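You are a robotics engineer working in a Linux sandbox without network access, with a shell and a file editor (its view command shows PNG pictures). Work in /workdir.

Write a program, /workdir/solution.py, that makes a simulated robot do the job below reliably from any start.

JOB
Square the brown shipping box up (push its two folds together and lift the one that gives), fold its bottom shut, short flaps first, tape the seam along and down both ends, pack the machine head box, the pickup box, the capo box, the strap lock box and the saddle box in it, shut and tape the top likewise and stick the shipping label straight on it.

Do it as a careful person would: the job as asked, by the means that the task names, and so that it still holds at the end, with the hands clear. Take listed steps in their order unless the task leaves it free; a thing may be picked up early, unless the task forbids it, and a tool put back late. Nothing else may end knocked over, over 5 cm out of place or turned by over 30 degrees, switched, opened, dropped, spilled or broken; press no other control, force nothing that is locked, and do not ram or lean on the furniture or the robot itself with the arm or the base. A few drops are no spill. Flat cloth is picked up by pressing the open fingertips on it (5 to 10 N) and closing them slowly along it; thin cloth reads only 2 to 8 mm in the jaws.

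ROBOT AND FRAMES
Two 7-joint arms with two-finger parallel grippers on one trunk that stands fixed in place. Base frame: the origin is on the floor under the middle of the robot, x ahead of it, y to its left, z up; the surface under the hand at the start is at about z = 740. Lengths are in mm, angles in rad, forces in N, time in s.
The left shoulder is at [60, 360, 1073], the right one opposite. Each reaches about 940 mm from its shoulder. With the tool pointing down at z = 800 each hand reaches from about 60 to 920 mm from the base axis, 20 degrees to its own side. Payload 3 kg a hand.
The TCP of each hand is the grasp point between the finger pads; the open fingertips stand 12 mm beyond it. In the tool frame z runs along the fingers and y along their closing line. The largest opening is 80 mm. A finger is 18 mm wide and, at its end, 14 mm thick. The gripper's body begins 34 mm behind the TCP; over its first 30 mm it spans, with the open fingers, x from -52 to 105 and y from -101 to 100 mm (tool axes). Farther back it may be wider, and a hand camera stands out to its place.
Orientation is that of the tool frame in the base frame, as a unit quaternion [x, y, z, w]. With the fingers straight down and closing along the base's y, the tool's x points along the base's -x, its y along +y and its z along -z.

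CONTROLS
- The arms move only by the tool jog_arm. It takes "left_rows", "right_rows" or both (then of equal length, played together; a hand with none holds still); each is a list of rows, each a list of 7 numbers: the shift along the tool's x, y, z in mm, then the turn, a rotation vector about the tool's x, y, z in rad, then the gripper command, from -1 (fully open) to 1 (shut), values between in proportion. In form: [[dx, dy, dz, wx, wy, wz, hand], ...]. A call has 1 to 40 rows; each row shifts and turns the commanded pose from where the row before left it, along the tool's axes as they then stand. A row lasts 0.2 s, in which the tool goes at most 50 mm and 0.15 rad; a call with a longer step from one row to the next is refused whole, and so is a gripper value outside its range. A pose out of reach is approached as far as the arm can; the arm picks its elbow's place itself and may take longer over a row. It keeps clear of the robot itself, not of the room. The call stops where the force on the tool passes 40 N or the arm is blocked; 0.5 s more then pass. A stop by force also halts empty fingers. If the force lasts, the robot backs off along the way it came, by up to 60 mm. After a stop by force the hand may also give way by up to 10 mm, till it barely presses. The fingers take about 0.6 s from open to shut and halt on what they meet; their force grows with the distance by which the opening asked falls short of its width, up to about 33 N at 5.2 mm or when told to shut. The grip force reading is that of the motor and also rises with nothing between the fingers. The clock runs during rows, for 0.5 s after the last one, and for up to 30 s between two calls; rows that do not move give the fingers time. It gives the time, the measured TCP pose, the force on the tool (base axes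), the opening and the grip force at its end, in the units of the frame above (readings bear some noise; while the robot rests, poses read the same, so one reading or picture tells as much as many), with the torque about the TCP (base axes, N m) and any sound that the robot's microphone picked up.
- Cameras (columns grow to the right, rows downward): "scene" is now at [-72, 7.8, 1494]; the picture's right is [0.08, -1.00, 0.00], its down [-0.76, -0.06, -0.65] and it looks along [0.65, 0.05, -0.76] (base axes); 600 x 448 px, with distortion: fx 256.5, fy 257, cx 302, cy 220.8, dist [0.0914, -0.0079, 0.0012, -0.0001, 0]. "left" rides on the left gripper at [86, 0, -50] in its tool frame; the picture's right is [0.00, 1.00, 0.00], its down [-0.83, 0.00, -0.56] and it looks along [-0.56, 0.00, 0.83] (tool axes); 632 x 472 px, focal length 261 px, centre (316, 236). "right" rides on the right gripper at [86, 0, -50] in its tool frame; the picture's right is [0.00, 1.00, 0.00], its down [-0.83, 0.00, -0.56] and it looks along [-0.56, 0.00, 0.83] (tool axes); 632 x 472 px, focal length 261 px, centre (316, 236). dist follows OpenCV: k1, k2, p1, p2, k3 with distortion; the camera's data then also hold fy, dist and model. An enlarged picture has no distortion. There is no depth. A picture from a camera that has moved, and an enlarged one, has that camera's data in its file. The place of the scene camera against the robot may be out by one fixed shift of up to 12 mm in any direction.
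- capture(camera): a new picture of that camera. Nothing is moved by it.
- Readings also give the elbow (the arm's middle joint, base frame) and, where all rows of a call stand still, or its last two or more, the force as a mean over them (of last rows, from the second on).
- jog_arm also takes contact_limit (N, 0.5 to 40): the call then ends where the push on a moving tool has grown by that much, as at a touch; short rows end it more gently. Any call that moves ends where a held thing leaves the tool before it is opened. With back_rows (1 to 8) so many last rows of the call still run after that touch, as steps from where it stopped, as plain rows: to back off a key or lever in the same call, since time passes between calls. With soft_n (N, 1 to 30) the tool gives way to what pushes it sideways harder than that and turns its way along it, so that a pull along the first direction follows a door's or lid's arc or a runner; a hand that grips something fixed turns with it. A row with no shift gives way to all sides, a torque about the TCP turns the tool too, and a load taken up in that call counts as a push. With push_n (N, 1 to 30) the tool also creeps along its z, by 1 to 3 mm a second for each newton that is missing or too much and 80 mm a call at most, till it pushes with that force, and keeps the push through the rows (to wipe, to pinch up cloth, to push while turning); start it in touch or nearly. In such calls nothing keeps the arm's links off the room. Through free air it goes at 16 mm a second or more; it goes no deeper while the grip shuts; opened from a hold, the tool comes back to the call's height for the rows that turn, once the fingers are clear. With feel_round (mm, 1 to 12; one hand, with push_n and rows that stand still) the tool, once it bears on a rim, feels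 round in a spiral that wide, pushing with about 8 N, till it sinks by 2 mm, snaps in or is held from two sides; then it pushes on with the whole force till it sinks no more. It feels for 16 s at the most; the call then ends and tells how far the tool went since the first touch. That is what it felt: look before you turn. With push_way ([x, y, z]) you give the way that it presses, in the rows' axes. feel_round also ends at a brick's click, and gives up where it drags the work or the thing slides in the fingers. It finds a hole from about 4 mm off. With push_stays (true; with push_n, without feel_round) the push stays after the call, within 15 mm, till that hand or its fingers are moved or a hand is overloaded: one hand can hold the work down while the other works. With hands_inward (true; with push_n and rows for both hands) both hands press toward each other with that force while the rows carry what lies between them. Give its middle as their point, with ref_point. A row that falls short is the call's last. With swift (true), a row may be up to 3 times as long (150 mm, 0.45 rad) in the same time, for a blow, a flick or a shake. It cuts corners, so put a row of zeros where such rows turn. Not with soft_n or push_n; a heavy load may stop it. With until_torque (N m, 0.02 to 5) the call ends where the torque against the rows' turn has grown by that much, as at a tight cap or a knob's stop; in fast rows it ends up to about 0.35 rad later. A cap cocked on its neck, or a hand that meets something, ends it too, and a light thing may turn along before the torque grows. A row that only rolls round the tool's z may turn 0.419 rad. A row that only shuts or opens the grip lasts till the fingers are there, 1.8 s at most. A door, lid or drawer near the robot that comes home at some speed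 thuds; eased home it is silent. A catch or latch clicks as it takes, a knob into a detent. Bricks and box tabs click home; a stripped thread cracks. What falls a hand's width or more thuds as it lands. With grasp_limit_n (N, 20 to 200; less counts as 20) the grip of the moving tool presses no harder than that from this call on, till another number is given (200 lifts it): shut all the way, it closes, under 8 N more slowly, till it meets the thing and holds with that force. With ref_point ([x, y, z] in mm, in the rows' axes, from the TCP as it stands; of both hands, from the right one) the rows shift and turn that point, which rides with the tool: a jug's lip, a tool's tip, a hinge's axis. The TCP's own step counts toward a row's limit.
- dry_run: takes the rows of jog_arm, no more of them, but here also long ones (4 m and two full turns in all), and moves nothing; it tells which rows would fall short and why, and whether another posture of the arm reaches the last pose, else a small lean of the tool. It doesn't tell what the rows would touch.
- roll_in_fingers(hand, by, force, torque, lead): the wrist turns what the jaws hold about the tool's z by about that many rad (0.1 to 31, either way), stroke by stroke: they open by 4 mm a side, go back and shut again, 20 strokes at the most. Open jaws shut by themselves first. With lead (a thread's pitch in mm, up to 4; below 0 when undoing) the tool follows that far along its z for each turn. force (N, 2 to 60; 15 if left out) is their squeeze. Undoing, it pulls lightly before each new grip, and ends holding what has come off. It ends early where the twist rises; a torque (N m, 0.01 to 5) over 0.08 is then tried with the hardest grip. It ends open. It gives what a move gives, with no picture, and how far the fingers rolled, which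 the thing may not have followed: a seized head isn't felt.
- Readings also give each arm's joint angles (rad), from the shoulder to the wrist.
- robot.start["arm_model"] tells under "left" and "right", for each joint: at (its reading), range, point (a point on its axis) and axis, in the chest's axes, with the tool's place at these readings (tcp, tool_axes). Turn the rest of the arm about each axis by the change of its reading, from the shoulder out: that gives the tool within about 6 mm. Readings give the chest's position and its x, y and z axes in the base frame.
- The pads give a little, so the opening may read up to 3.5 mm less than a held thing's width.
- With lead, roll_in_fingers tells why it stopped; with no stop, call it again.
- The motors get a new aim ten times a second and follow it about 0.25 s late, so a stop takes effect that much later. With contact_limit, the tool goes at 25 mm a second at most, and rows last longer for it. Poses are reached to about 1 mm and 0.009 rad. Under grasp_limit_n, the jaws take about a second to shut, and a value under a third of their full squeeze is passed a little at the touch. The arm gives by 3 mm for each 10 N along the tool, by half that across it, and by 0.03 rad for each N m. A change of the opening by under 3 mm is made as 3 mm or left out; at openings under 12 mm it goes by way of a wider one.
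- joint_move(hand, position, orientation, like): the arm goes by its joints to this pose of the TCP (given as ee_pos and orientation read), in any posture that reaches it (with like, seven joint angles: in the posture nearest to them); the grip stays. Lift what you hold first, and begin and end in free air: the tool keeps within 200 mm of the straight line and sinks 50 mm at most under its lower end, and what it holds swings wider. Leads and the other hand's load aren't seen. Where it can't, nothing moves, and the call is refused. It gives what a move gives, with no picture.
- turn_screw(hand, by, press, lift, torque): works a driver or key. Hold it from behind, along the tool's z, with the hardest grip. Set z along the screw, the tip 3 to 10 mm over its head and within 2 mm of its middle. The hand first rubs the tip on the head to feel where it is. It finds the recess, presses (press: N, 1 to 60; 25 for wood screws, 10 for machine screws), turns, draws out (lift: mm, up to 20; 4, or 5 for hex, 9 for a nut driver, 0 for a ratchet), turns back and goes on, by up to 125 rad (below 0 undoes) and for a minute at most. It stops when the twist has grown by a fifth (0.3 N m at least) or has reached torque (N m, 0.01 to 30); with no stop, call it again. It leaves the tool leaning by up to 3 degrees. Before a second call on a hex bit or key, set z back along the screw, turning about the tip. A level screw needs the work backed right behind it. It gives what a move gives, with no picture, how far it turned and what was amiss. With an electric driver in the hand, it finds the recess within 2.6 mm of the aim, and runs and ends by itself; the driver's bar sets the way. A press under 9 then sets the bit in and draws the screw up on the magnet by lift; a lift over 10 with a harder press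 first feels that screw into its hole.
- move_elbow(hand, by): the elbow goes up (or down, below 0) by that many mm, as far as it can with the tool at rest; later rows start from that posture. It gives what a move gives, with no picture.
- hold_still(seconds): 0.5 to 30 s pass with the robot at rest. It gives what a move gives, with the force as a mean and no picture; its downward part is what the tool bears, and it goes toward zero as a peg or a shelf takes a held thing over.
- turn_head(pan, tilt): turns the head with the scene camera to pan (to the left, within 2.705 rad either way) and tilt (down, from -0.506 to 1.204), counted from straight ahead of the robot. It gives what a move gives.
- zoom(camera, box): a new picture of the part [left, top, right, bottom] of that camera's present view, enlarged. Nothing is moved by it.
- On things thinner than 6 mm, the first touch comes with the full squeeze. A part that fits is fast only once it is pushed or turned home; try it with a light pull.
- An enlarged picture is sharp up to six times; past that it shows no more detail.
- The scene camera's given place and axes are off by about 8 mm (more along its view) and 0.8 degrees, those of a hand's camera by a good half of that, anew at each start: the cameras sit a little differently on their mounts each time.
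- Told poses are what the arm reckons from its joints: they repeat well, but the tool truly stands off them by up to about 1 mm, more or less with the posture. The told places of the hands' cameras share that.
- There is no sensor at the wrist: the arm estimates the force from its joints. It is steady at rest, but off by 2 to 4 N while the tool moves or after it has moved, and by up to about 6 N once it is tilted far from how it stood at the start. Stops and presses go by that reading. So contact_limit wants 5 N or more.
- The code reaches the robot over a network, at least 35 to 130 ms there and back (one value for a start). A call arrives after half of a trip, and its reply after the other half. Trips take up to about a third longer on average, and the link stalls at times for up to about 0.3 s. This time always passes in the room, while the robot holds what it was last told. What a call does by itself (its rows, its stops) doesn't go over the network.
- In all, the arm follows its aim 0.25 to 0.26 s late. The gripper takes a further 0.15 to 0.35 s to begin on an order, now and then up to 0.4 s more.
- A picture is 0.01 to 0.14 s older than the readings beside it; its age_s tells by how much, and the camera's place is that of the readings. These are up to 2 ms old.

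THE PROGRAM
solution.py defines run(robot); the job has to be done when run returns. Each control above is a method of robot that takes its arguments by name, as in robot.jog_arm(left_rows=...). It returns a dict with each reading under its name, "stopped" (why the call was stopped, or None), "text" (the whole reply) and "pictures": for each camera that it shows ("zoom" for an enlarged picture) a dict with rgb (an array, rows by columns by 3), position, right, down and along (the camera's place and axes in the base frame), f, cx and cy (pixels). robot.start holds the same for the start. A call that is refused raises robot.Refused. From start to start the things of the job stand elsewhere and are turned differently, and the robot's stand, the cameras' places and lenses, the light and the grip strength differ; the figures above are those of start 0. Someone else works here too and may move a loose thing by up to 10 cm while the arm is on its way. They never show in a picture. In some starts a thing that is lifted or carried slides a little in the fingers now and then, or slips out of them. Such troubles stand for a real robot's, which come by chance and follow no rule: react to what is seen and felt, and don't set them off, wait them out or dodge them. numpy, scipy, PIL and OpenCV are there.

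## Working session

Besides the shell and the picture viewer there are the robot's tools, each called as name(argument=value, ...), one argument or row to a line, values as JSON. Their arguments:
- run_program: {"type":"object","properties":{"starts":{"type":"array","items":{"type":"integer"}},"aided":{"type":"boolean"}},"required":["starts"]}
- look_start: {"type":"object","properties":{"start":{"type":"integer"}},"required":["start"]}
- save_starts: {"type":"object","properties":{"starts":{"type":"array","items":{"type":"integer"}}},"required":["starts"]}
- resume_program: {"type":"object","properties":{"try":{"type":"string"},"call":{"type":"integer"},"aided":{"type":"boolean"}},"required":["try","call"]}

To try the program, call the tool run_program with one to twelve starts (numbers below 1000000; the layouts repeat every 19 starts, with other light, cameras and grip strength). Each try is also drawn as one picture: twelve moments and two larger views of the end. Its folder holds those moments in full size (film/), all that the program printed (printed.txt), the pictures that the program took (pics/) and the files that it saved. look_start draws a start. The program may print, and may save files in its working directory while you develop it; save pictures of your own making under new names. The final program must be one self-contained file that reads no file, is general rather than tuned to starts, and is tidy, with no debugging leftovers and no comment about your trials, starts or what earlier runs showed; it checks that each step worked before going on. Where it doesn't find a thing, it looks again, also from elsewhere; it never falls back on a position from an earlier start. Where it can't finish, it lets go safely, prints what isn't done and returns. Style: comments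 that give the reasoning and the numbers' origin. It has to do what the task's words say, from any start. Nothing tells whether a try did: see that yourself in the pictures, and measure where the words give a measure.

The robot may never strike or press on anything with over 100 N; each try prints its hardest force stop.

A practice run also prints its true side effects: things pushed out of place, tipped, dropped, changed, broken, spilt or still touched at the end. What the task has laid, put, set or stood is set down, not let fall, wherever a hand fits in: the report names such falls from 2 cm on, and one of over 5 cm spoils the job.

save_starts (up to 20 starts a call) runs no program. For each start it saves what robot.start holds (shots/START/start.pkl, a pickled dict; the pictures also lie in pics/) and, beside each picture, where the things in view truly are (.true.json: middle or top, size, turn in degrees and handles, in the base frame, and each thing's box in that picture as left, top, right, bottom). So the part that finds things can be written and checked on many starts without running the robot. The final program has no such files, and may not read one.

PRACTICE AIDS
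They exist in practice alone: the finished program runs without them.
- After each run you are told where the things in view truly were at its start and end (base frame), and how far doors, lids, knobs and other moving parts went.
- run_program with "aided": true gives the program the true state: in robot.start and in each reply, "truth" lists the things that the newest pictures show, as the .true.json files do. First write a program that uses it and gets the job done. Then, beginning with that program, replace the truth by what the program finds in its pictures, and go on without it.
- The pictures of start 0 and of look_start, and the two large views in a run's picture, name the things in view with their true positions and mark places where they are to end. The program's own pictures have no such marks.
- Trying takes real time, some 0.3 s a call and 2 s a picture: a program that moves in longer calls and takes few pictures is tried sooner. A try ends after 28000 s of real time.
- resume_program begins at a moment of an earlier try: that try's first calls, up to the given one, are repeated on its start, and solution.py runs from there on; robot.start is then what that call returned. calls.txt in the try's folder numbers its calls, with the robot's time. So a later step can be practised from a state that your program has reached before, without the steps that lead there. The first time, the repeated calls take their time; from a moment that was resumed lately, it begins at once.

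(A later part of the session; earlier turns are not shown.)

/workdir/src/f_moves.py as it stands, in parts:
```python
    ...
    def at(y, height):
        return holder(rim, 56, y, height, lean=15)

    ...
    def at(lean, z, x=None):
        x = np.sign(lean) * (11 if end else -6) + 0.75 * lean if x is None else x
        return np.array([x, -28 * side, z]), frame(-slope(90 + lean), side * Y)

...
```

```bash
cd /workdir && sed -n 63,100p runs/120_start116/trace.txt | cut -c1-210; echo; for f in runs/10[0-6]_*/trace.txt runs/120_*/trace.txt runs/123_*/trace.txt; do awk -v f=$f '/move\(bend/{getline; sub(/.*share/,"share"); sub(/BOX[^t]*t[0-9]*/,""); print substr(f,6,13), substr($0,1,120)}' $f; done | head -90
```

```text
== step 5 at call 127, clock 205, real 706: fold its bottom shut
   plan (-1,) 0.5
   221 #141 key = self.ready({key: within(befo l F[ 2.1  0.  -0.4] d[-0.1  0.1  0.3] T0.05 w50.3 | r F[ 1.2 -1.8  0.4] d[-0.  -0.1 -0.2] T0.04 w0.0
   look #144 carton slr share 0.88 of 3497 moved [ 0.1 -0.6] -0.0  ERR [0.6 0.8] 0.0 BOX [435.0, -16.0, 877.0] y-40.0 t90 lw:89.5 rw:89.5 3s
   224 #145 move(chain([over, down]), step=25) l F[ 2.7 -0.8 -0.5] d[-0.2 -0.  -0. ] T0.24 w50.3 | r F[ 1.9 -1.3 -0.1] d[ 0.  -0.1  0.2] T0.23 w0.0
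   226 #146 if not take({"left": BOARD}):      l F[1.2 0.  0. ] d[-0.3 -0.  -0.2] T0.13 w3.2
   230 #147 move(bend, step=8, turn=0.06)      l F[ 2.3 -1.1  1.2] d[ 0.2 -0.3 -0.2] T0.02 w3.2
   look #150 carton slr share 0.85 of 2275 moved [1.3 2.5] 1.5 [88.3] ERR [1.  0.8] 0.5 BOX [439.0, -16.0, 878.0] y-38.0 t90 lbf:32 lw:88.4 rw:88.4 5s
   232 #151 self.move({"left": [shifted(self.a l F[ 2.1 -2.2  0.2] d[ 0.3 -0.3 -0.2] T0.04 w3.2
   238 #152 move(push, step=8)                 r F[ 2.2 -0.7  7.1] d[0.5 0.8 3.4] T0.05 w0.0
   240 #153 grip({"left": 80})                 l F[ 4.  -1.1  1. ] d[ 0.4  0.1 -0.2] T0.34 w80.0 | r F[ 2.4 -1.1  6.6] d[0.4 0.8 3. ] T0.10 w0.0
   244 #154 move(hook, step=10)                l F[1.2 1.4 7.8] d[ 0.8 -0.4  2.1] T0.46 w79.7
   247 #155 move(across, step=25, jaws={"right l F[1.7 1.3 4.8] d[ 1.1 -0.7  1.7] T0.32 w79.8 | r F[ 2.5 -1.4  0. ] d[-0.7  0.   0.2] T0.35 w40.0
   249 #156 move(inward, step=15)              l F[1.4 0.6 5. ] d[ 1.  -0.7  1.7] T0.31 w79.8 | r F[ 2.  -0.2  0. ] d[-0.5 -0.2  0.7] T0.28 w40.0
   250 #157 if not take({"right": BOARD}):     l F[ 1.  -2.1  4.7] d[ 0.9 -1.4  1.5] T0.35 w79.8 | r F[2.5 0.8 0.4] d[-0.4 -0.   1. ] T0.23 w3.2
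   256 #158 move(roll, step=10, turn=0.06)     l F[ 2.1 -1.2  4.9] d[ 1.6 -0.8  1.7] T0.34 w80.0 | r F[2.1 0.8 0.5] d[-0.3 -0.6 -0.1] T-0.01 w3.4
   258 #159 move(lift, step=25)                l F[ 1.9 -0.3  0.2] d[ 1.1 -0.5  0.2] T0.14 w80.0
   plan 0 1.1
   262 #161 move(down, step=20)                l F[ 0.7 -1.8  1.4] d[-0.3 -0.2 -0.1] T0.20 w80.0
   266 #162 move(hook, step=8)                 l F[ 0.6 -0.6  7.3] d[-0.4 -1.3  4.1] T0.34 w80.0
   268 #163 grip({"right": 12})                l F[ 0.5 -0.1  7.6] d[-0.4 -1.2  4. ] T0.35 w80.0 | r F[ 2.3 -1.1  0.9] d[-0.4 -0.8 -0.1] T0.15 w12.3
   269 #164 move(leave, step=15)               l F[ 0.1 -0.3  7.2] d[-0.4 -1.2  4. ] T0.34 w80.0 | r F[ 0.9 -0.7 -0.1] d[-1.  -0.3  0.1] T0.23 w12.3
   271 #165 move(flat, step=10, last=GENTLY)   l F[ 0.3 -1.2 13.5] d[ 1.  -1.9  7.2] T0.22 w78.7
   272 #166 move(away, step=20)                l F[ 0.2 -1.7 -0.4] d[ 0.3 -0.5 -0.8] T0.28 w80.0
   look #169 carton slr share 0.78 of 3435 moved [4.9 1. ] -0.4 [41.8 41.7] ERR [ 0.1 -0.9] 0.5 BOX [443.0, -16.0, 877.0] y-40.0 t90 bbf:41.9 fbf:41.7 lbf:86.6 lw:89.9 rbf:86.6 rw:89.9 9s
== step 6 at call 169, clock 272, real 843: tape its bottom
   plan () 0.5
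   292 #182 key = self.ready({key: within(befo r F[-0.5 -1.1  0.6] d[-0.   0.4 -0.3] T-0.06 w50.4
   look #185 tape gun slr share 0.89 of 2100 moved [-0.  -1.7] -0.1  ERR [1.3 0.6] 0.3  2s
   294 #186 move(chain([over, near]))          r F[-1.1 -0.4  2.2] d[ 0.2  0.6 -0.2] T-0.12 w50.4
   296 #187 move(down, contact_limit=12)       r F[-2.3 -0.1  5.4] d[-1.1  0.3  1.2] T0.06 w50.4
   298 #188 if not take({"right": HANDLE_WIDTH r F[-2.7 -3.2  5.5] d[-0.8  0.4  1.1] T0.28 w21.8
   300 #189 move(lift, step=20)                r F[-0.5  0.5 -3.2] d[-0.7 -0.4  0.8] T-0.02 w22.0
   plan (0, 40) 0.2
   elbow #192 {'hand': 'right', 'by': -18.30816666164901} [-0.997, 1.564, 1.471, 1.962, -1.274, 0.286, 0.171] [301.3, -580.9, 1066.9] [-1.9, -1.4, -2.7]
   elbow #195 {'hand': 'left', 'by': -16.12279206983976} [-0.625, -0.932, 1.196, 2.604, 1.412, 0.876, -1.051] [-86.1, 159.9, 1286.1] [1.1, -0.3, -0.7]
   look #197 carton sl share 0.83 of 1659 moved [2.4 1.5] -0.0  ERR [-2.3 -2.4] 0.6 BOX [443.0, -16.0, 877.0] y-40.0 t90 bbf:41.9 fbf:41.7 lbf:86.6 lw:89.9 rbf:86.6 rw:89.9 3s
   held #200 tape gun shift [ 0.2  0.  -0.1] turn [ 0. -0. -0.] ERR [-0.6 -0.4  0.6]

100_start82/t    209 #142 move(push, step=8)                 r F[1.8 1.5 4.5] d[0.  0.5 3.1] T0.33 w0.0
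100_start82/t    757 #501 move(push, step=8)                 r F[0.6 0.6 6.2] d[1.  0.4 2.7] T0.00 w0.0
100_start84/t    240 #148 move(push, step=8)                 r F[ 2.1 -0.5 10.3] d[0.8 0.5 4.4] T-0.09 w0.0
100_start84/t    850 #524 move(push, step=8)                 r F[ 3.1 -2.1  7.6] d[-0.1  0.7  3.1] T0.04 w0.0
100_start85/t    323 #171 move(push, step=8)                 l F[-5.3  5.5 -0.1] d[-0.4  0.5 -0.9] T-0.36 w3.5 | r F[ 5.  -6.4 23.4] d
100_start85/t    870 #511 move(push, step=8)                 r F[ 1.2 -3.   9.8] d[ 0.7 -0.4  3. ] T-0.23 w0.0
100_start86/t    196 #133 move(push, step=8)                 l F[-1.8  6.4 -0.6] d[-0.9  0.5 -0.9] T-0.11 w3.2 | r F[ 3.2 -4.7 23.7] d
100_start86/t    882 #554 move(push, step=8)                 r F[-0.5  1.4  9.6] d[ 0.2 -0.1  3.4] T-0.66 w0.0
100_start89/t    193 #128 move(push, step=8)                 r F[ 5.5 -6.3 24.8] d[ 5.9 -3.6 10.4] T-0.17 w0.0
100_start90/t    192 #134 move(push, step=8)                 r F[0.6 0.7 6.2] d[0.2 0.2 2.9] T-0.30 w0.0
100_start90/t    715 #478 move(push, step=8)                 l F[-0.9  3.5 -3.5] d[-0.5  0.2 -1. ] T-0.27 w3.5 | r F[ 0.4 -0.4  6.4] d
100_start91/t    205 #132 move(push, step=8)                 l F[-3.8  0.5  5.4] d[ 0.3  0.3 -0.2] T-0.50 w3.2 | r F[ 0.7 -1.4  5.4] d
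100_start91/t    739 #444 move(push, step=8)                 r F[ 1.5 -0.2  3.9] d[0.5 0.5 3.3] T0.46 w0.0
101_start89/t    189 #130 _traced(g, {'right': part}, *a, ** r F[ 1.3  0.6 -1. ] d[ 1.2 -1.   0.4] T-0.15 w0.0
102_start68/t       peek #178   lbf:31.7 lw:88.5 rw:88.5
102_start73/t       peek #147   bbf:-4.7 lbf:31.9 lw:86.5 rw:86.5
102_start74/t       peek #163   lbf:31.8 lw:88.1 rw:88.1
102_start84/t       peek #147   lbf:31.8 lw:88.5 rw:88.4
102_start85/t       peek #150   lbf:31.7 lw:88 rw:88
102_start86/t       peek #153   lbf:31.8 lw:87.8 rw:87.8
102_start88/t       peek #167   lbf:32 lw:88.4 rw:88.4
102_start89/t       peek #129   lbf:31.7 lw:89 rw:89
103_start92/t share 0.78 of 2193 moved [1.5 4.2] 2.2 [87.6] ERR [ 0.7 -1.1] 1.0  bbf:-2.2 lbf:31.9 lw:86.9 rw:86.9 8s
103_start92/t share 0.94 of 1212 moved [ 2.1 -1.2] -2.7 [93.3] ERR [-0.4 -1.5] 0.8  bbf:90.1 fbf:90.1 lbf:89.8 lw:87.8 rbf:89.8 rtf:31
103_start93/t share 0.91 of 2248 moved [1.2 3.1] 2.3 [87.7] ERR [ 1.2 -0.4] 0.6  lbf:31.8 lw:87.6 rw:87.6 3s
103_start93/t share 0.91 of 727 moved [ 1.  -0.9] -0.2 [91.] ERR [ 1.4 -1.4] 0.2  bbf:90.1 fbf:90.1 lbf:89.8 lw:89.6 rbf:89.8 rtf:31.4
103_start94/t share 0.94 of 1980 moved [2.9 1.1] 1.8 [88.5] ERR [0.2 0.9] -0.8  lbf:31.8 lw:89 rw:89 4s
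103_start94/t share 0.92 of 1426 moved [ 2.9 -2.6] -1.3 [91.7] ERR [-1.   1.8] 0.3  bbf:90.1 lw:87.8 rbf:89.8 rtf:31.3 rw:87.8 3s
103_start95/t share 0.90 of 2199 moved [1.7 1.1] 1.7 [88.4] ERR [ 1.4 -0.5] -0.0  lbf:31.8 lw:88.5 rw:88.5 3s
103_start96/t share 0.92 of 2159 moved [1.5 1.9] 1.4 [88.8] ERR [ 1.6 -0.3] 0.4  lbf:32 lw:88.7 rw:88.7 3s
103_start97/t share 0.84 of 2204 moved [0.5 2.6] 1.7 [88.2] ERR [1.6 1.1] 0.5  lbf:32.2 lw:88.3 rw:88.3 5s
103_start97/t share 0.86 of 1307 moved [-0.9  0.4] -0.2 [90.5] ERR [0.6 0.6] 0.5  bbf:90.1 fbf:90.1 lbf:89.8 lw:89.5 rbf:89.8 rtf:31.6
103_start98/t share 0.86 of 2256 moved [0.9 6.9] 3.6 [86.1] ERR [2. 0.] -0.2  lbf:31.9 lw:86.2 rw:86.2 3s
103_start98/t share 0.94 of 1364 moved [ 0.6 -0.5] -0.1 [90.3] ERR [-0.2 -0.1] 0.6  bbf:90.1 fbf:90.1 lw:89.8 rbf:89.8 rtf:31.8 rw:89.
103_start99/t share 0.83 of 2082 moved [1.6 1.7] 1.6 [88.7] ERR [0.5 1.1] 0.1  lbf:32.1 lw:89 rw:89 4s
103_start99/t share 0.93 of 1351 moved [ 1.  -0.1] -0.2 [90.4] ERR [-0.6 -0.1] 0.3  bbf:90.1 fbf:90.1 lbf:89.8 lw:89.3 rbf:89.8 rtf:31
106_start1000 share 0.65 of 1525 moved [2.  1.1] 1.4 [89.2] ERR [ 0.2 -0.2] 0.6  lbf:31.5 lw:89 rw:89 6s
106_start1000 share 0.94 of 1514 moved [ 1.7 -0. ] -0.0 [90.7] ERR [-0.3 -1.2] 0.3  bbf:90.1 fbf:90.1 lbf:89.8 lw:89.4 rbf:89.8 rtf:31
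106_start1002 share 0.91 of 2183 moved [1.2 2.3] 1.6 [88.5] ERR [0.9 0.4] -0.1  lbf:31.7 lw:88.7 rw:88.7 2s
106_start1002 share 0.93 of 735 moved [ 1.3 -0.3] 0.2 [90.1] ERR [0.3 0.7] -0.5  bbf:90.1 fbf:90.1 lbf:89.8 lw:89.4 rbf:89.8 rtf:31.7 
106_start1003 share 0.91 of 2222 moved [0.8 2.8] 2.0 [87.8] ERR [2.  0.6] -0.1  lbf:31.7 lw:88.1 rw:88.1 3s
106_start1003 share 0.94 of 1352 moved [1.9 0.9] 0.2 [90.5] ERR [-2.1  0.2] 0.1  bbf:90.1 fbf:90.1 lbf:89.8 lw:89.4 rbf:89.8 rtf:31.9 
106_start1005 share 0.85 of 2171 moved [0.7 1.8] 1.5 [88.7] ERR [2.2 0.2] -0.2  lbf:31.9 lw:88.6 rw:88.6 3s
106_start1005 share 0.95 of 774 moved [ 0.7 -0.1] 0.1 [90.5] ERR [-0.2 -0.8] 0.1  bbf:90.1 fbf:90.1 lbf:89.8 lw:89.6 rbf:89.8 rtf:31.8
106_start1006 share 0.89 of 2014 moved [-0.   4.2] 2.8 [86.8] ERR [2.2 0.6] 0.3  lbf:32.2 lw:86.9 rw:86.9 3s
106_start1006 share 0.93 of 1066 moved [-0.4 -3.4] -1.6 [91.6] ERR [0.4 0.8] 0.6  bbf:90.1 fbf:90.1 lbf:89.8 lw:87.8 rbf:89.8 rtf:31.5
120_start115/ share 0.83 of 2304 moved [1.5 3.4] 1.9 [88.8] ERR [-0.  -0.3] 0.2  lbf:32 lw:88.6 rw:88.6 5s
120_start115/ share 0.91 of 817 moved [ 0.8 -0.1] 0.0 [90.1] ERR [-1.1 -0.2] 0.5  bbf:90.1 fbf:90.1 lbf:89.8 lw:89.9 rbf:89.8 rtf:31.8
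120_start116/ share 0.85 of 2275 moved [1.3 2.5] 1.5 [88.3] ERR [1.  0.8] 0.5  lbf:32 lw:88.4 rw:88.4 5s
120_start116/ share 0.91 of 1442 moved [-0.5  0.6] -0.1 [90.3] ERR [1.6 1.1] -0.1  bbf:90.1 fbf:90.1 lbf:89.8 lw:89.9 rbf:89.8 rtf:31.
120_start117/ share 0.87 of 2246 moved [1.  3.5] 1.9 [88.4] ERR [ 1.4 -0.9] 0.2  lbf:31.4 lw:88.3 rw:88.3 5s
120_start117/ share 0.85 of 1374 moved [0.2 0.1] -0.1 [90.7] ERR [ 1.6 -0.8] 0.0  bbf:90.1 fbf:90.1 lbf:89.8 lw:89.4 rbf:89.8 rtf:31.4
120_start118/ share 0.89 of 2331 moved [1.5 4.8] 2.8 [87.1] ERR [1.2 1.1] -0.2  lbf:31.5 lw:87.5 rw:87.5 4s
120_start118/ share 0.77 of 1328 moved [ 0.1 -0.2] 0.7 [89.7] ERR [1.2 0.8] -1.0  bbf:90.1 fbf:90.1 lbf:89.8 lw:89.8 rbf:89.8 rtf:31.5
120_start119/ share 0.84 of 2236 moved [0.3 1.8] 1.4 [88.1] ERR [1.  2.2] 0.9  lbf:31.7 lw:88.4 rw:88.4 4s
120_start119/ share 0.94 of 1664 moved [-0.8  0.3] -0.2 [89.5] ERR [2.4 2.3] -0.0  fbf:90.1 lw:89.9 rbf:89.8 rtf:31.8 rw:89.9 4s
120_start120/ share 0.90 of 2211 moved [0.9 4.3] 3.1 [87.3] ERR [ 1.8 -1.1] -0.1  lbf:32 lw:87.6 rw:87.6 4s
120_start120/ share 0.89 of 1352 moved [0.5 1.2] 0.8 [90.2] ERR [ 0. -1.] -0.2  bbf:90.1 fbf:90.1 lbf:89.8 lw:89.8 rbf:89.8 rtf:31.8 r
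120_start121/ share 0.95 of 2290 moved [1.6 2.5] 1.6 [88.5] ERR [1.1 0. ] -0.6  lbf:31.9 lw:88.8 rw:88.8 4s
120_start121/ share 0.95 of 1370 moved [0.5 0.2] -0.0 [90.4] ERR [-0.   0.3] -0.6  bbf:90.1 fbf:90.1 lbf:89.8 lw:89.3 rbf:89.8 rtf:32 
120_start122/ share 0.90 of 2240 moved [0.  2.3] 1.7 [88.4] ERR [ 2.6 -0.1] 0.2  lbf:31.9 lw:88.5 rw:88.5 4s
120_start122/ share 0.92 of 1439 moved [-0.2  0.4] 0.2 [90.3] ERR [0.9 0.1] 0.3  bbf:90.1 fbf:90.1 lbf:89.8 lw:89.7 rbf:89.8 rtf:31.5 
123_start1018 share 0.89 of 2238 moved [1.8 3.3] 1.6 [88.7] ERR [ 2.3 -0.5] -0.4  lbf:31.6 lw:88.9 rw:88.9 4s
123_start1019 share 0.84 of 1882 moved [1.2 2.9] 1.6 [88.8] ERR [1.2 0.1] 0.4  lbf:31.8 lw:88.5 rw:88.5 4s
```

```bash
cd /workdir && for s in 1029 1028 1024; do n=$(grep hold_still runs/124_start$s/calls.txt | head -1 | cut -d' ' -f1); echo "== $s"; sed -n "$((n-34)),$((n+3))p" runs/124_start$s/calls.txt | awk '{printf "%s:%s:%s ", $1,$2,substr($4,1,6)}'; echo; done; cat dev/taped.py | cut -c1-200; cat dev/third.py | cut -c1-200; python3 dev/taped.py 124_1029 124_1028 124_1037 124_1038
```

```text
== 1029
528:793.5:jog_ar 529:795.3:jog_ar 530:797.4:joint_ 531:799.2:joint_ 532:800.4:jog_ar 533:804.6:jog_ar 534:806.1:jog_ar 535:807.5:jog_ar 536:809.3:jog_ar 537:810.9:jog_ar 538:810.9:zoom 539:811.1:zoom 540:811.2:zoom 541:816.1:zoom 542:816.3:zoom 543:816.5:zoom 544:819.4:joint_ 545:821.3:joint_ 546:823.6:joint_ 547:826.4:joint_ 548:828.5:joint_ 549:830.6:joint_ 550:831.5:move_e 551:833.1:jog_ar 552:833.2:zoom 553:833.3:zoom 554:833.5:zoom 555:835.1:jog_ar 556:837.3:jog_ar 557:838.9:jog_ar 558:841.0:jog_ar 559:848.7:joint_ 560:852.6:joint_ 561:854.5:joint_ 562:856.1:hold_s 563:857.4:jog_ar 564:858.8:jog_ar 565:860.0:jog_ar 
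== 1028
488:715.1:jog_ar 489:720.1:jog_ar 490:722.5:jog_ar 491:723.8:jog_ar 492:725.6:jog_ar 493:731.2:jog_ar 494:733.0:jog_ar 495:735.7:joint_ 496:736.6:joint_ 497:737.8:jog_ar 498:742.0:jog_ar 499:743.5:jog_ar 500:744.9:jog_ar 501:746.7:jog_ar 502:748.2:jog_ar 503:748.3:zoom 504:748.4:zoom 505:748.5:zoom 506:749.2:zoom 507:749.4:zoom 508:749.8:zoom 509:752.3:joint_ 510:754.2:joint_ 511:756.3:joint_ 512:758.4:joint_ 513:759.3:move_e 514:760.9:jog_ar 515:761.0:zoom 516:761.1:zoom 517:761.2:zoom 518:762.8:jog_ar 519:765.0:jog_ar 520:766.7:jog_ar 521:768.8:jog_ar 522:770.3:hold_s 523:772.5:joint_ 524:774.7:joint_ 525:774.8:zoom 
== 1024
328:554.9:zoom 329:559.1:jog_ar 330:563.3:jog_ar 331:565.2:jog_ar 332:567.2:jog_ar 333:568.1:jog_ar 334:570.0:jog_ar 335:571.0:jog_ar 336:571.2:zoom 337:571.4:zoom 338:571.6:zoom 339:572.6:zoom 340:573.2:zoom 341:573.7:zoom 342:574.0:zoom 343:574.4:zoom 344:574.7:zoom 345:575.1:zoom 346:575.6:zoom 347:577.4:joint_ 348:580.6:joint_ 349:583.0:joint_ 350:585.5:joint_ 351:588.1:joint_ 352:590.8:joint_ 353:593.4:joint_ 354:594.7:joint_ 355:596.4:jog_ar 356:596.5:zoom 357:596.8:zoom 358:598.2:jog_ar 359:598.3:zoom 360:598.6:zoom 361:601.5:jog_ar 362:603.1:hold_s 363:604.4:jog_ar 364:605.6:jog_ar 365:608.7:joint_ 
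"""taped.py run_start ...: the program's own pictures after each tape run (the longest stretches without a picture) and the end"""
import sys, glob, cv2, numpy as np, re
rows = []
for a in sys.argv[1:]:
    d = 'runs/' + a.replace('_', '_start')
    calls = [l.split() for l in open(d + '/calls.txt')]; zooms = [int(c[0]) for c in calls if c[3] == 'zoom']
    files = sorted(glob.glob(d + '/pics/*_zoom.png'), key=lambda f: int(re.findall(r'(\d+)_zoom', f)[0]))
    at = dict(zip(zooms[::-1], files[::-1]))
    gaps = [(z0, z1) for z0, z1 in zip(zooms, zooms[1:]) if z1 - z0 > 26]
    print(a, [(z0, z1) for z0, z1 in gaps]); tiles = []
    for z0, z1 in gaps[-3:-1]:
        for n in [z for z in zooms if z >= z1][:2]:
            t = cv2.resize(cv2.imread(at[n]), (380, 284)); cv2.putText(t, '%s %d' % (a, n), (5, 20), 0, 0.6, (0, 0, 255), 2); tiles.append(t)
    t = cv2.resize(cv2.imread(at[zooms[-1]]), (380, 284)); tiles.append(t)
    while len(tiles) < 5: tiles.append(t * 0)
    rows.append(np.hstack(tiles))
cv2.imwrite('/tmp/m.png', np.vstack(rows))
"""third.py run_start ...: the right hand's picture after each tape run, which may show the far end"""
import sys, glob, cv2, numpy as np, re
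tiles = []
for a in sys.argv[1:]:
    d = 'runs/' + a.replace('_', '_start')
    calls = [l.split() for l in open(d + '/calls.txt')]; zooms = [int(c[0]) for c in calls if c[3] == 'zoom']
    files = sorted(glob.glob(d + '/pics/*_zoom.png'), key=lambda f: int(re.findall(r'(\d+)_zoom', f)[0])); at = dict(zip(zooms[::-1], files[::-1]))
    gaps = [(z0, z1) for z0, z1 in zip(zooms, zooms[1:]) if z1 - z0 > 26]
    for z0, z1 in gaps[-3:-1]:
        n = [z for z in zooms if z >= z1][2]; t = cv2.resize(cv2.imread(at[n]), (400, 300)); t = np.uint8(255 * (t / 255) ** 0.7)
        cv2.putText(t, '%s %d' % (a, n), (5, 20), 0, 0.6, (0, 0, 255), 2); tiles.append(t)
while len(tiles) % 4: tiles.append(t * 0)
cv2.imwrite('/tmp/m.png', np.vstack([np.hstack(tiles[i:i + 4]) for i in range(0, len(tiles), 4)]))
124_1029 [(193, 235), (598, 639), (689, 725)]
124_1028 [(203, 244), (552, 594), (643, 679)]
124_1037 [(240, 280), (602, 642), (694, 731)]
124_1038 [(232, 278), (636, 675), (725, 758)]
```

View /tmp/m.png

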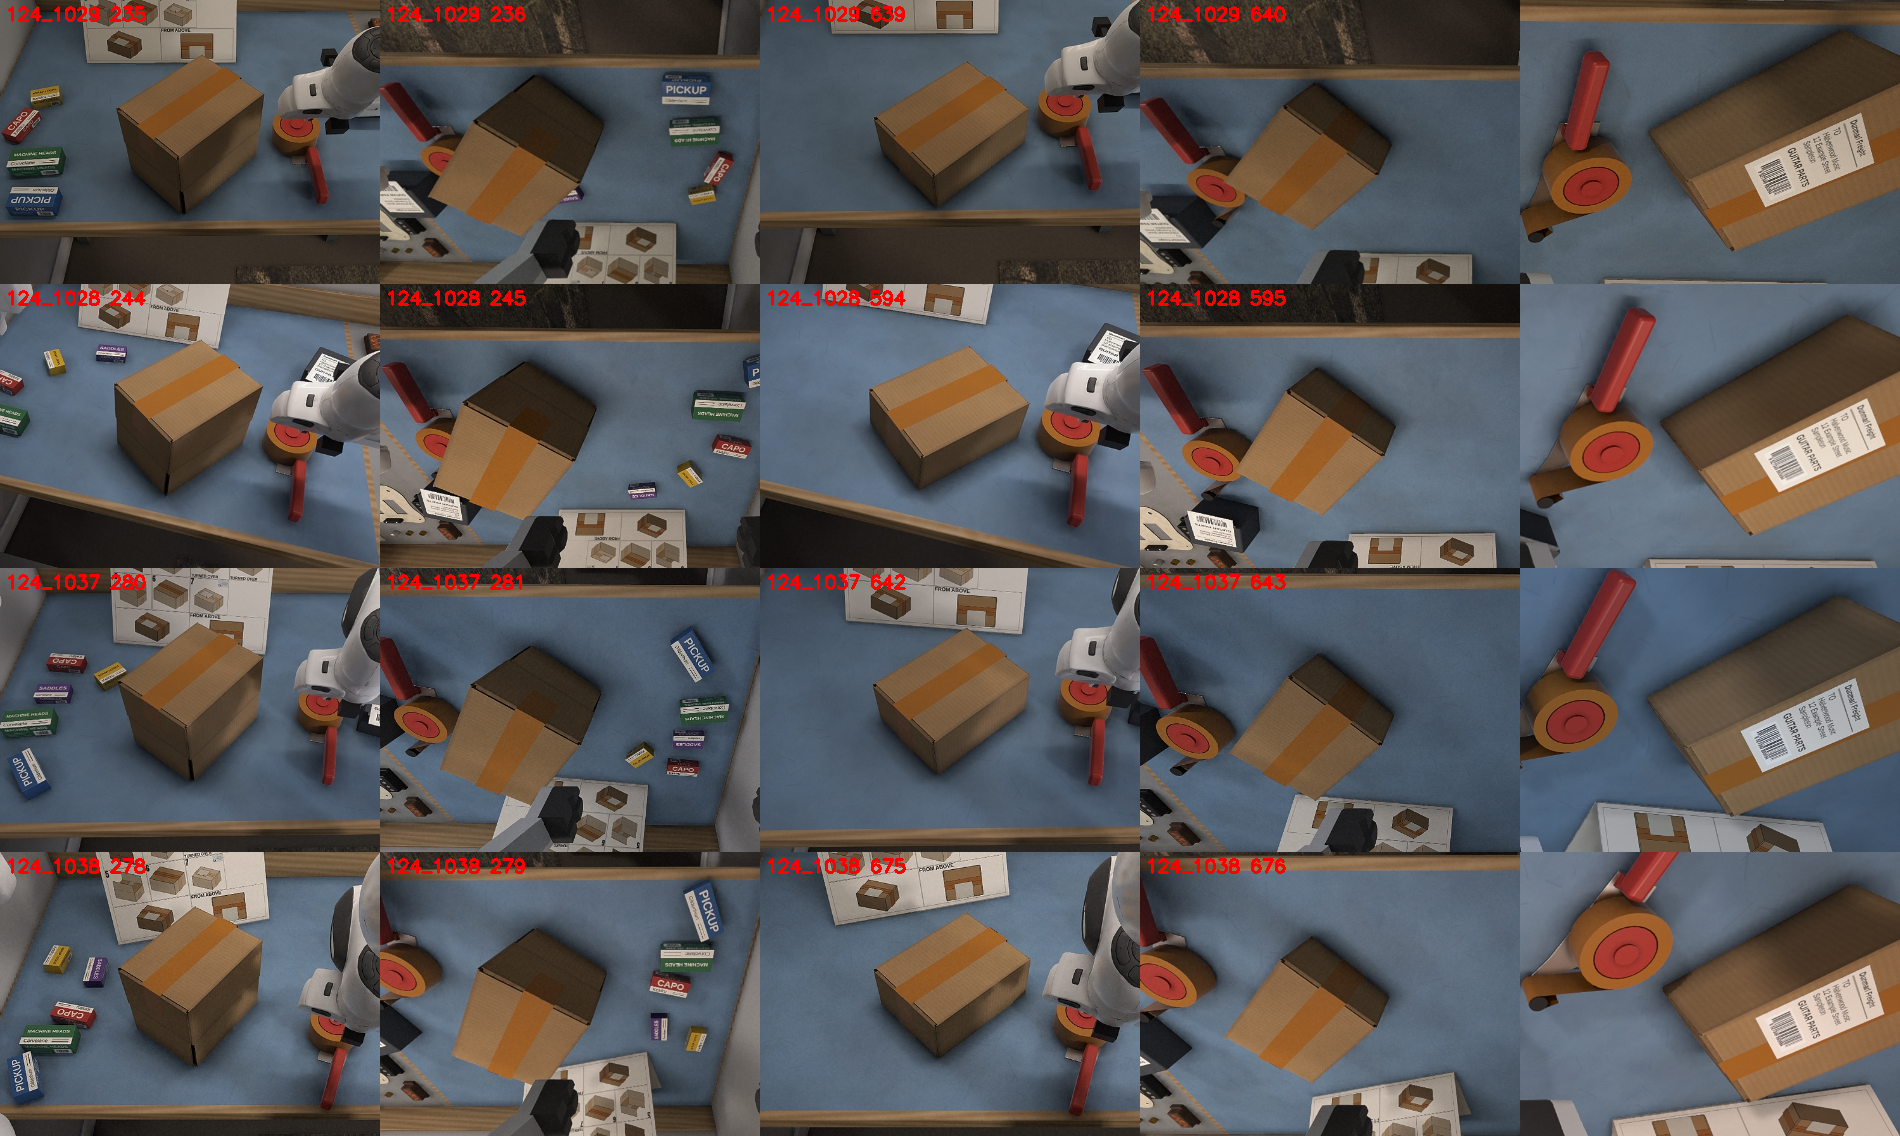

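```bash
cd /workdir && ls runs/124_start1029/film; sed -n "562,600p" runs/124_start1029/calls.txt | awk '{printf "%s:%s:%s ", $1,$2,substr($4,1,6)}'; python3 - <<'E'
import glob,re,cv2,numpy as np
d='runs/124_start1029'
calls = [l.split() for l in open(d + '/calls.txt')]; zooms = [int(c[0]) for c in calls if c[3] == 'zoom']
files = sorted(glob.glob(d + '/pics/*_zoom.png'), key=lambda f: int(re.findall(r'(\d+)_zoom', f)[0])); at = dict(zip(zooms[::-1], files[::-1]))
ns=[552,553,554]+[z for z in zooms if z>562][:6]
T=[]
for n in ns:
    t=cv2.resize(cv2.imread(at[n]),(480,360)); cv2.putText(t,str(n),(5,20),0,0.6,(0,0,255),2); T.append(t)
cv2.imwrite('/tmp/m.png',np.vstack([np.hstack(T[i:i+3]) for i in (0,3,6)]))
E
grep -n "def take_gun" -A62 src/g_job.py
```

```text
00_0s.png
01_41s.png
02_94s.png
03_142s.png
04_214s.png
05_270s.png
06_379s.png
07_477s.png
08_657s.png
09_899s.png
10_998s.png
11_1113s.png
562:856.1:hold_s 563:857.4:jog_ar 564:858.8:jog_ar 565:860.0:jog_ar 566:861.9:joint_ 567:864.5:joint_ 568:865.4:move_e 569:866.8:jog_ar 570:869.8:jog_ar 571:871.8:jog_ar 572:873.6:jog_ar 573:875.9:joint_ 574:878.1:joint_ 575:878.2:zoom 576:878.4:zoom 577:878.6:zoom 578:881.2:joint_ 579:883.5:joint_ 580:884.6:move_e 581:884.7:zoom 582:884.8:zoom 583:885.0:zoom 584:886.6:jog_ar 585:888.8:jog_ar 586:890.4:jog_ar 587:892.5:jog_ar 588:899.1:joint_ 589:900.7:joint_ 590:901.5:move_e 591:904.2:joint_ 592:906.2:joint_ 593:907.2:move_e 594:907.3:zoom 595:907.5:zoom 596:909.0:zoom 597:909.1:zoom 598:909.3:zoom 599:910.5:move_e 600:911.5:move_e 379:    def take_gun(self):
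380-        rig = self.rig
381-        strayed = apart(self.where(TAPE_GUN), self.gun_place)[0] > 15
382-        if strayed and self.reserve(TAPE_GUN, [fetching_gun(GUN_GRIP)], {"right": 50}) < 0.1:
383-            self.drag_gun(self.gun_place)
384-        _, (over, near, down, lift) = self.approach(TAPE_GUN, lambda: fetching_gun(GUN_GRIP), [()], {"right": 50})
385-        rig.move(chain([over, near]))
386-        rig.move(down, contact_limit=12)
387-        if not rig.take({"right": HANDLE_WIDTH}):
388-            raise Failed("the tape gun is not in the fingers")
389-        self.hold(TAPE_GUN, "right", SAGGED_GRIP, GUN_BALLS)
390-        rig.move(lift, step=20)
391-
392-    def put_gun_back(self):
393-        rig = self.rig
394-        _, near, down, away = phases = within(self.held.home, fetching_gun(GUN_GRIP))
395-        rig.ready({0: phases}, {}, self.things)   # the gun fits between them, as it came from there
396-        rig.move(near, step=25)
397-        rig.move(down, step=GENTLY)
398-        rig.grip({"right": 50})
399-        self.release(self.held.home)
400-        rig.move(away, step=25)
401-
402-    def tape_seam(self, rim):
403-        """Tapes the upper end and puts the gun back. A tape that has stuck is not laid again on a second try."""
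404-        if rim not in self.taped or TAPE_GUN in self.dropped:
405-            self.take_gun()
406-        if rim not in self.taped:
407-            self.run_gun(rim)
408-            self.taped.add(rim)
409-        if self.held:
410-            self.put_gun_back()
411-        if self.see_long_flaps(rim, SHUT) < 80:
412-            self.taped.remove(rim)
413-            raise Failed("the tape does not hold the flaps down")
414-
415-    def run_gun(self, rim):
416-        rig = self.rig
417-        for _ in range(3):
418-            hold, (over, down, *_) = self.approach(
419-                CARTON, lambda *hold: taping_held(rim, self.held.grip, hold), HOLDS, {"left": 80})
420-            carton, grip = self.where(CARTON), self.sight.held(TAPE_GUN, "right", GUN, self.held.grip)
421-            self.held = self.held._replace(grip=grip)
422-            phases = within(carton, taping_held(rim, grip, hold))
423-            rig.set_elbow("right", phases)
424-            if not rig.unfit(phases):
425-                break
426-        else:
427-            raise Failed("the tape gun does not stay put in the fingers")
428-
429-        def go(phase, step):
430-            """Tells whether tape came off the roll, as it does when it sticks."""
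431-            rig.heard = ""
432-            rig.move(within(carton, taping(rim, grip))[phase], step=step, turn=0.08)
433-            return "rip" in rig.heard
434-
435-        def dab_till(sound, way, most=8):
436-            """Weak jaws are prised open by a steady push on the roller; they do bear a short one."""
437-            stop, way = rig.aim["right"], carton[1] @ way
438-            for deeper in range(3, most + 1, 5):
439-                if sound not in rig.heard:
440-                    rig.move({"right": [shifted(stop, by * way) for by in (-10, -10, deeper, deeper)]}, step=14)
441-            return sound in rig.heard
```

View /tmp/m.png

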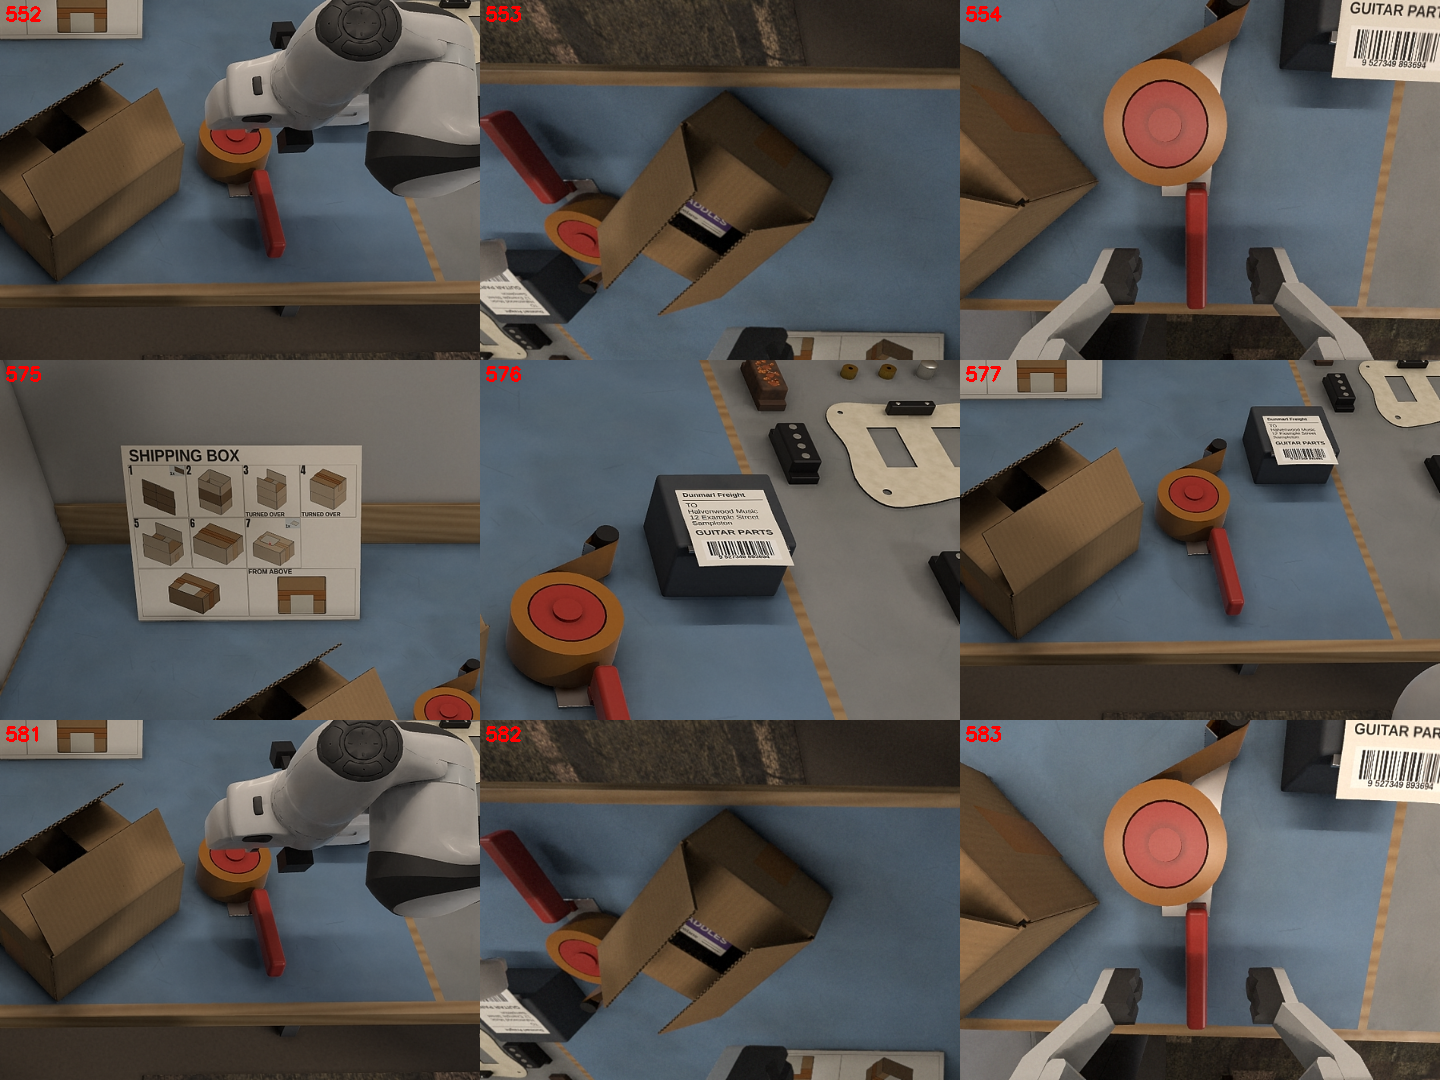

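```bash
cd /workdir && grep -n "^class \|    def " src/b_arm.py src/c_rig.py | cut -c1-110; grep -n "def balls" -A22 src/b_arm.py; grep -n "class Planner" -A135 src/b_arm.py
```

```text
src/b_arm.py:13:class Arm:
src/b_arm.py:16:    def __init__(self, model, chest):
src/b_arm.py:41:    def frames(self, Q):
src/b_arm.py:52:    def pose(self, q):
src/b_arm.py:56:    def elbow(self, q):
src/b_arm.py:60:    def step_to(self, Q, pose, damping=1e-5):
src/b_arm.py:72:    def postures(self, pose, near, rng):
src/b_arm.py:85:    def follow(self, Q, poses):
src/b_arm.py:107:    def elbow_way(self, Q, pose):
src/b_arm.py:111:    def steadiness(self, tracks, poses):
src/b_arm.py:123:    def balls(self, Q, loaded=True):
src/b_arm.py:145:class Solid:
src/b_arm.py:151:    def __init__(self, centre, half, colour=None, turn=np.eye(3), round=False, vague=False):
src/b_arm.py:156:    def gaps(self, points):
src/b_arm.py:164:    def hits(self, eye, rays):
src/b_arm.py:176:    def edges(self, spacing):
src/b_arm.py:197:class Room:
src/b_arm.py:200:    def __init__(self):
src/b_arm.py:205:    def bound(self, mat, half):
src/b_arm.py:209:    def gaps(self, centres, radii, skip=()):
src/b_arm.py:223:    def inside(self, point):
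src/b_arm.py:227:    def space(self, pose, half, skip=()):
src/b_arm.py:233:    def supposing(self, changes):
src/b_arm.py:246:class Planner:
src/b_arm.py:249:    def __init__(self, start, room):
src/b_arm.py:255:    def clearance(self, hand, Q, touch=None):
src/b_arm.py:263:        def from_room(links, skip=()):
src/b_arm.py:267:        def from_own(links, others):
src/b_arm.py:278:    def shape(self, hand, Q, at_work=False):
src/b_arm.py:286:    def mutual(self, left, right):
src/b_arm.py:289:    def guard(self, hand, now, poses):
src/b_arm.py:305:    def tracks(self, hand, poses, now, touch):
src/b_arm.py:322:    def choose(self, phases, now, touch, stay=()):
src/b_arm.py:330:        def options(hand, span):
src/b_arm.py:361:    def way(self, hand, now, goal, direct=True):
src/b_arm.py:365:        def pair(Q):
src/b_arm.py:368:        def gaps(Q):
src/b_arm.py:376:        def free(a, b):
src/b_arm.py:408:    def branch(nodes, parents, i):
src/c_rig.py:10:class Rig:
src/c_rig.py:13:    def __init__(self, robot):
src/c_rig.py:22:    def pose(self, hand):
src/c_rig.py:26:    def force(self, hand):
src/c_rig.py:29:    def opening(self, hand):
src/c_rig.py:32:    def joints(self):
src/c_rig.py:35:    def play(self, rows, **options):
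src/c_rig.py:44:    def move(self, paths, step=ROW_STEP, turn=ROW_TURN, last=None, jaws=None, may_stop=False, 
src/c_rig.py:70:    def grip(self, jaws, **options):
src/c_rig.py:74:    def take(self, widths, squeeze=200):
src/c_rig.py:79:    def holds(self, hand, width):
src/c_rig.py:83:    def press(self, hand, way, force, most):
src/c_rig.py:99:    def back_off(self, hand, holding):
src/c_rig.py:112:    def leg(self, hand, q, pose=None, splits=2):
src/c_rig.py:126:    def swing(self, hand, goal, pose=None):
src/c_rig.py:143:    def level_elbow(self, hand, goal):
src/c_rig.py:152:    def swing_each(self, goals):
src/c_rig.py:162:    def parking(self, hands):
src/c_rig.py:166:    def park(self, hands=HANDS):
src/c_rig.py:170:    def select(self, plans, jaws, touch=(), stay=(), ample=0.3):
src/c_rig.py:193:    def paths(self, phases):
src/c_rig.py:201:    def unfit(self, phases):
src/c_rig.py:206:    def set_elbow(self, hand, phases):
src/c_rig.py:221:    def ready(self, plans, jaws, touch=(), stay=()):
123:    def balls(self, Q, loaded=True):
124-        """Centres (n, k, 3), radii and link numbers of the balls; 7 is the hand, 8 its fingers and load."""
125-        fingers = [(0, side * (self.opening / 2 + out), z, radius)
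126-                   for side in (-1, 1) for out, z, radius in ((7, 2, 11), (12, -20, 14))]
127-        rows = (self.links + [(7, place(self.tool, b[:3]), b[3]) for b in HAND_BALLS]
128-                + [(8, place(self.tool, b[:3]), b[3]) for b in fingers + self.load * loaded])
129-        link = np.array([row[0] for row in rows])
130-        turns, shifts = self.frames(Q)
131-        own = np.minimum(link, 6)
132-        centres = np.einsum("nkab,kb->nka", turns[:, own], np.array([row[1] for row in rows])) + shifts[:, own]
133-        return centres, np.array([row[2] for row in rows], float), link
134-
135-
136-def ball_gap(a, ra, b, rb):
137-    """The least gap between two sets of balls, for each of n moments."""
138-    square = ((a * a).sum(-1)[:, :, None] + (b * b).sum(-1)[:, None] - 2 * a @ b.transpose(0, 2, 1))
139-    return (np.sqrt(np.maximum(square, 0)) - ra[:, None] - rb).min(axis=(1, 2))
140-
141-
142-CORNERS = np.array([(i, j, k) for i in (-1, 1) for j in (-1, 1) for k in (-1, 1)], float)
143-
144-
145-class Solid:
246:class Planner:
247-    """Picks postures for tool paths, and finds free ways from one posture to another."""
248-
249-    def __init__(self, start, room):
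250-        chest = np.array(start["chest position"])
251-        self.arms = {hand: Arm(start["arm_model"][hand], chest) for hand in HANDS}
252-        self.room = room
253-        self.rng = np.random.default_rng(0)
254-
255-    def clearance(self, hand, Q, touch=None):
256-        """How far the postures Q keep from the room and from the arm's own base and upper arm.
257-
258-        With touch (names of things) the hand is at work on them, along a path that the step
259-        itself lays out: the hand is not held off those things, nor the fingers off the bench.
260-        """
261-        centres, radii, link = self.arms[hand].balls(Q)
262-
263-        def from_room(links, skip=()):
264-            mine = np.isin(link, links)
265-            return self.room.gaps(centres[:, mine], radii[mine], skip).min(axis=1)
266-
267-        def from_own(links, others):
268-            mine, theirs = np.isin(link, links), np.isin(link, others)
269-            return ball_gap(centres[:, mine], radii[mine], centres[:, theirs], radii[theirs])
270-
271-        gaps = [from_own([5, 6, 7, 8], [0, 1]), from_own([7, 8], [2, 3])]
272-        if touch is None:
273-            return np.minimum.reduce(gaps + [from_room(range(2, 9))])
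274-        # At work the places of hand and wrist are known exactly, and the hand's balls are generous by a few mm.
275-        near = np.minimum.reduce([from_room([4, 5, 6]) - 5, from_room([7], touch), from_room([8], [*touch, "bench"])])
276-        return np.minimum.reduce(gaps + [from_room([2, 3]), from_room([4, 5, 6], touch), ARM_GAP + 2 * near])
277-
278-    def shape(self, hand, Q, at_work=False):
279-        """An arm's balls as (centres, radii); at work the hands may come nearer to each other, as to the room.
280-
281-        The robot itself halts an arm that comes within some 28 mm of the other's shoulder.
282-        """
283-        centres, radii, link = self.arms[hand].balls(Q)
284-        return centres, radii + 15 * (link <= 1) - at_work * ARM_GAP / 2 * (link >= 7)
285-
286-    def mutual(self, left, right):
287-        return ball_gap(*self.shape("left", left), *self.shape("right", right))
288-
289-    def guard(self, hand, now, poses):
290-        """Refuses a move that would take the arm's links into the wall, the bench or the head.
291-
292-        At a joint's limit the controller swings the elbow in a way that cannot be foreseen.
293-        """
294-        arm = self.arms[hand]
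295-        track = np.vstack([now, arm.follow(now[None], poses)[0][0]])
296-        margins = np.minimum(track - arm.low, arm.high - track).min(axis=1)
297-        if margins.min() < min(0.02, margins[0] - 0.01):
298-            raise Failed(f"the {hand} arm would meet a joint's limit")
299-        centres, radii, link = arm.balls(track)
300-        links = (link >= 2) & (link < 7)
301-        gaps = self.room.gaps(centres[:, links], radii[links], self.room.things).min(axis=1)
302-        if gaps.min() < min(0, gaps[0] - 2):
303-            raise Failed(f"the {hand} arm would touch the wall, the bench or the head")
304-
305-    def tracks(self, hand, poses, now, touch):
306-        """The usable ways to play the poses as (worth, reserve, track), best first."""
307-        arm = self.arms[hand]
308-        Q = arm.postures(poses[0], now, self.rng)
309-        tracks, reserve = arm.follow(Q, poses) if len(Q) else (Q, np.zeros(0))
310-        tracks, reserve = tracks[reserve > -0.5], reserve[reserve > -0.5]
311-        if not len(tracks):
312-            return []
313-        room = self.clearance(hand, tracks.reshape(-1, 7), touch).reshape(len(tracks), -1).min(axis=1)
314-        reserve = np.minimum(np.minimum(reserve, room / ARM_GAP - 1), 1.5)
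315-        way = 0.08 * np.abs(tracks[:, 0] - now).sum(axis=1)
316-        tracks, reserve, way = (values[np.argsort(way - reserve)[:40]] for values in (tracks, reserve, way))
317-        off_path, off_elbow = arm.steadiness(tracks, poses)
318-        reserve = np.minimum(reserve, off_path)
319-        worth = reserve - way - np.clip(reserve - off_elbow, 0, 1) / 2
320-        return [(worth[i], reserve[i], tracks[i]) for i in np.argsort(-worth) if reserve[i] > -0.5]
321-
322-    def choose(self, phases, now, touch, stay=()):
323-        """The postures in which to begin a plan: (reserve, {hand: posture}), or (-9, None)."""
324-        dense, legs = densify({hand: [p[0]] + p for hand, p in chain(phases).items()}, 30, 0.12)
325-        firsts = np.cumsum([1] + [len(next(iter(phase.values()))) for phase in phases])
326-        cuts = [firsts[k] for k, phase in enumerate(phases) if k and isinstance(phase, Afresh)]
327-        spans = [slice(a, b) for a, b in zip([0, *(np.searchsorted(legs, cuts, "right") - 1)],
328-                                             [*np.searchsorted(legs, cuts), len(legs)])]
329-
330-        def options(hand, span):
331-            if hand not in dense:
332-                found = [(9, 9, np.tile(now[hand], (span.stop - span.start, 1)))]
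333-            elif hand in stay:   # it has no choice
334-                found = [(9, 9, self.arms[hand].follow(now[hand][None], dense[hand][span])[0][0])]
335-            else:
336-                found = self.tracks(hand, dense[hand][span], now[hand], touch)
337-            return [(*option, self.shape(hand, option[2], True)) for option in found]
338-
339-        rights = options("right", slice(0, len(legs)))
340-        lefts = [options("left", span) for span in spans if rights]
341-        best = (-99, -9, None)
342-        for worth_r, spare_r, right, (centres, radii) in rights:
343-            partners = []
344-            for span, choices in zip(spans, lefts):
345-                partners.append((-99, -9, None))
346-                for worth_l, spare_l, left, shape in choices:
347-                    if min(worth_l, worth_r) > max(best[0], partners[-1][0]):
348-                        spare = min(spare_l, spare_r, ball_gap(*shape, centres[span], radii).min() / ARM_GAP - 1)
349-                        worth = spare + min(worth_l - spare_l, worth_r - spare_r)
350-                        if spare > -0.5 and worth > partners[-1][0]:
351-                            partners[-1] = (worth, spare, left[0])
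352-            worth, spare = (min(partner[k] for partner in partners) for k in (0, 1))
353-            if worth > best[0]:
354-                best = (worth, spare, {"left": [partner[2] for partner in partners], "right": [right[0]]})
355-        if best[2] is None:
356-            return -9, None
357-        for hand in dense:
358-            self.arms[hand].served = np.vstack([self.arms[hand].served, *best[2][hand]])
359-        return best[1], {hand: postures[0] for hand, postures in best[2].items()}
360-
361-    def way(self, hand, now, goal, direct=True):
362-        """Joint waypoints from the present posture to the goal, clear of everything, or None."""
363-        arm, other = self.arms[hand], now["left" if hand == "right" else "right"]
364-
365-        def pair(Q):
366-            return (Q, other[None]) if hand == "left" else (other[None], Q)
367-
368-        def gaps(Q):
369-            return np.minimum(self.clearance(hand, Q), self.mutual(*pair(Q)))
370-
371-        ends = np.array([now[hand], goal])
372-        end_gaps = gaps(ends) - 3
373-        if self.mutual(*pair(ends[1:])) < -ARM_GAP:   # the other arm is where this one is to go
374-            return None
375-
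376-        def free(a, b):
377-            # Near its ends the way may be as tight as they are; elsewhere it keeps a wide berth.
378-            Q = np.linspace(a, b, 2 + int(np.abs(b - a).sum() / 0.06))
379-            need = (end_gaps + 40 * np.abs(Q[:, None] - ends).max(axis=2)).min(axis=1)
380-            return bool(np.all(gaps(Q) >= np.minimum(need, 2 * ARM_GAP)))
381-
```

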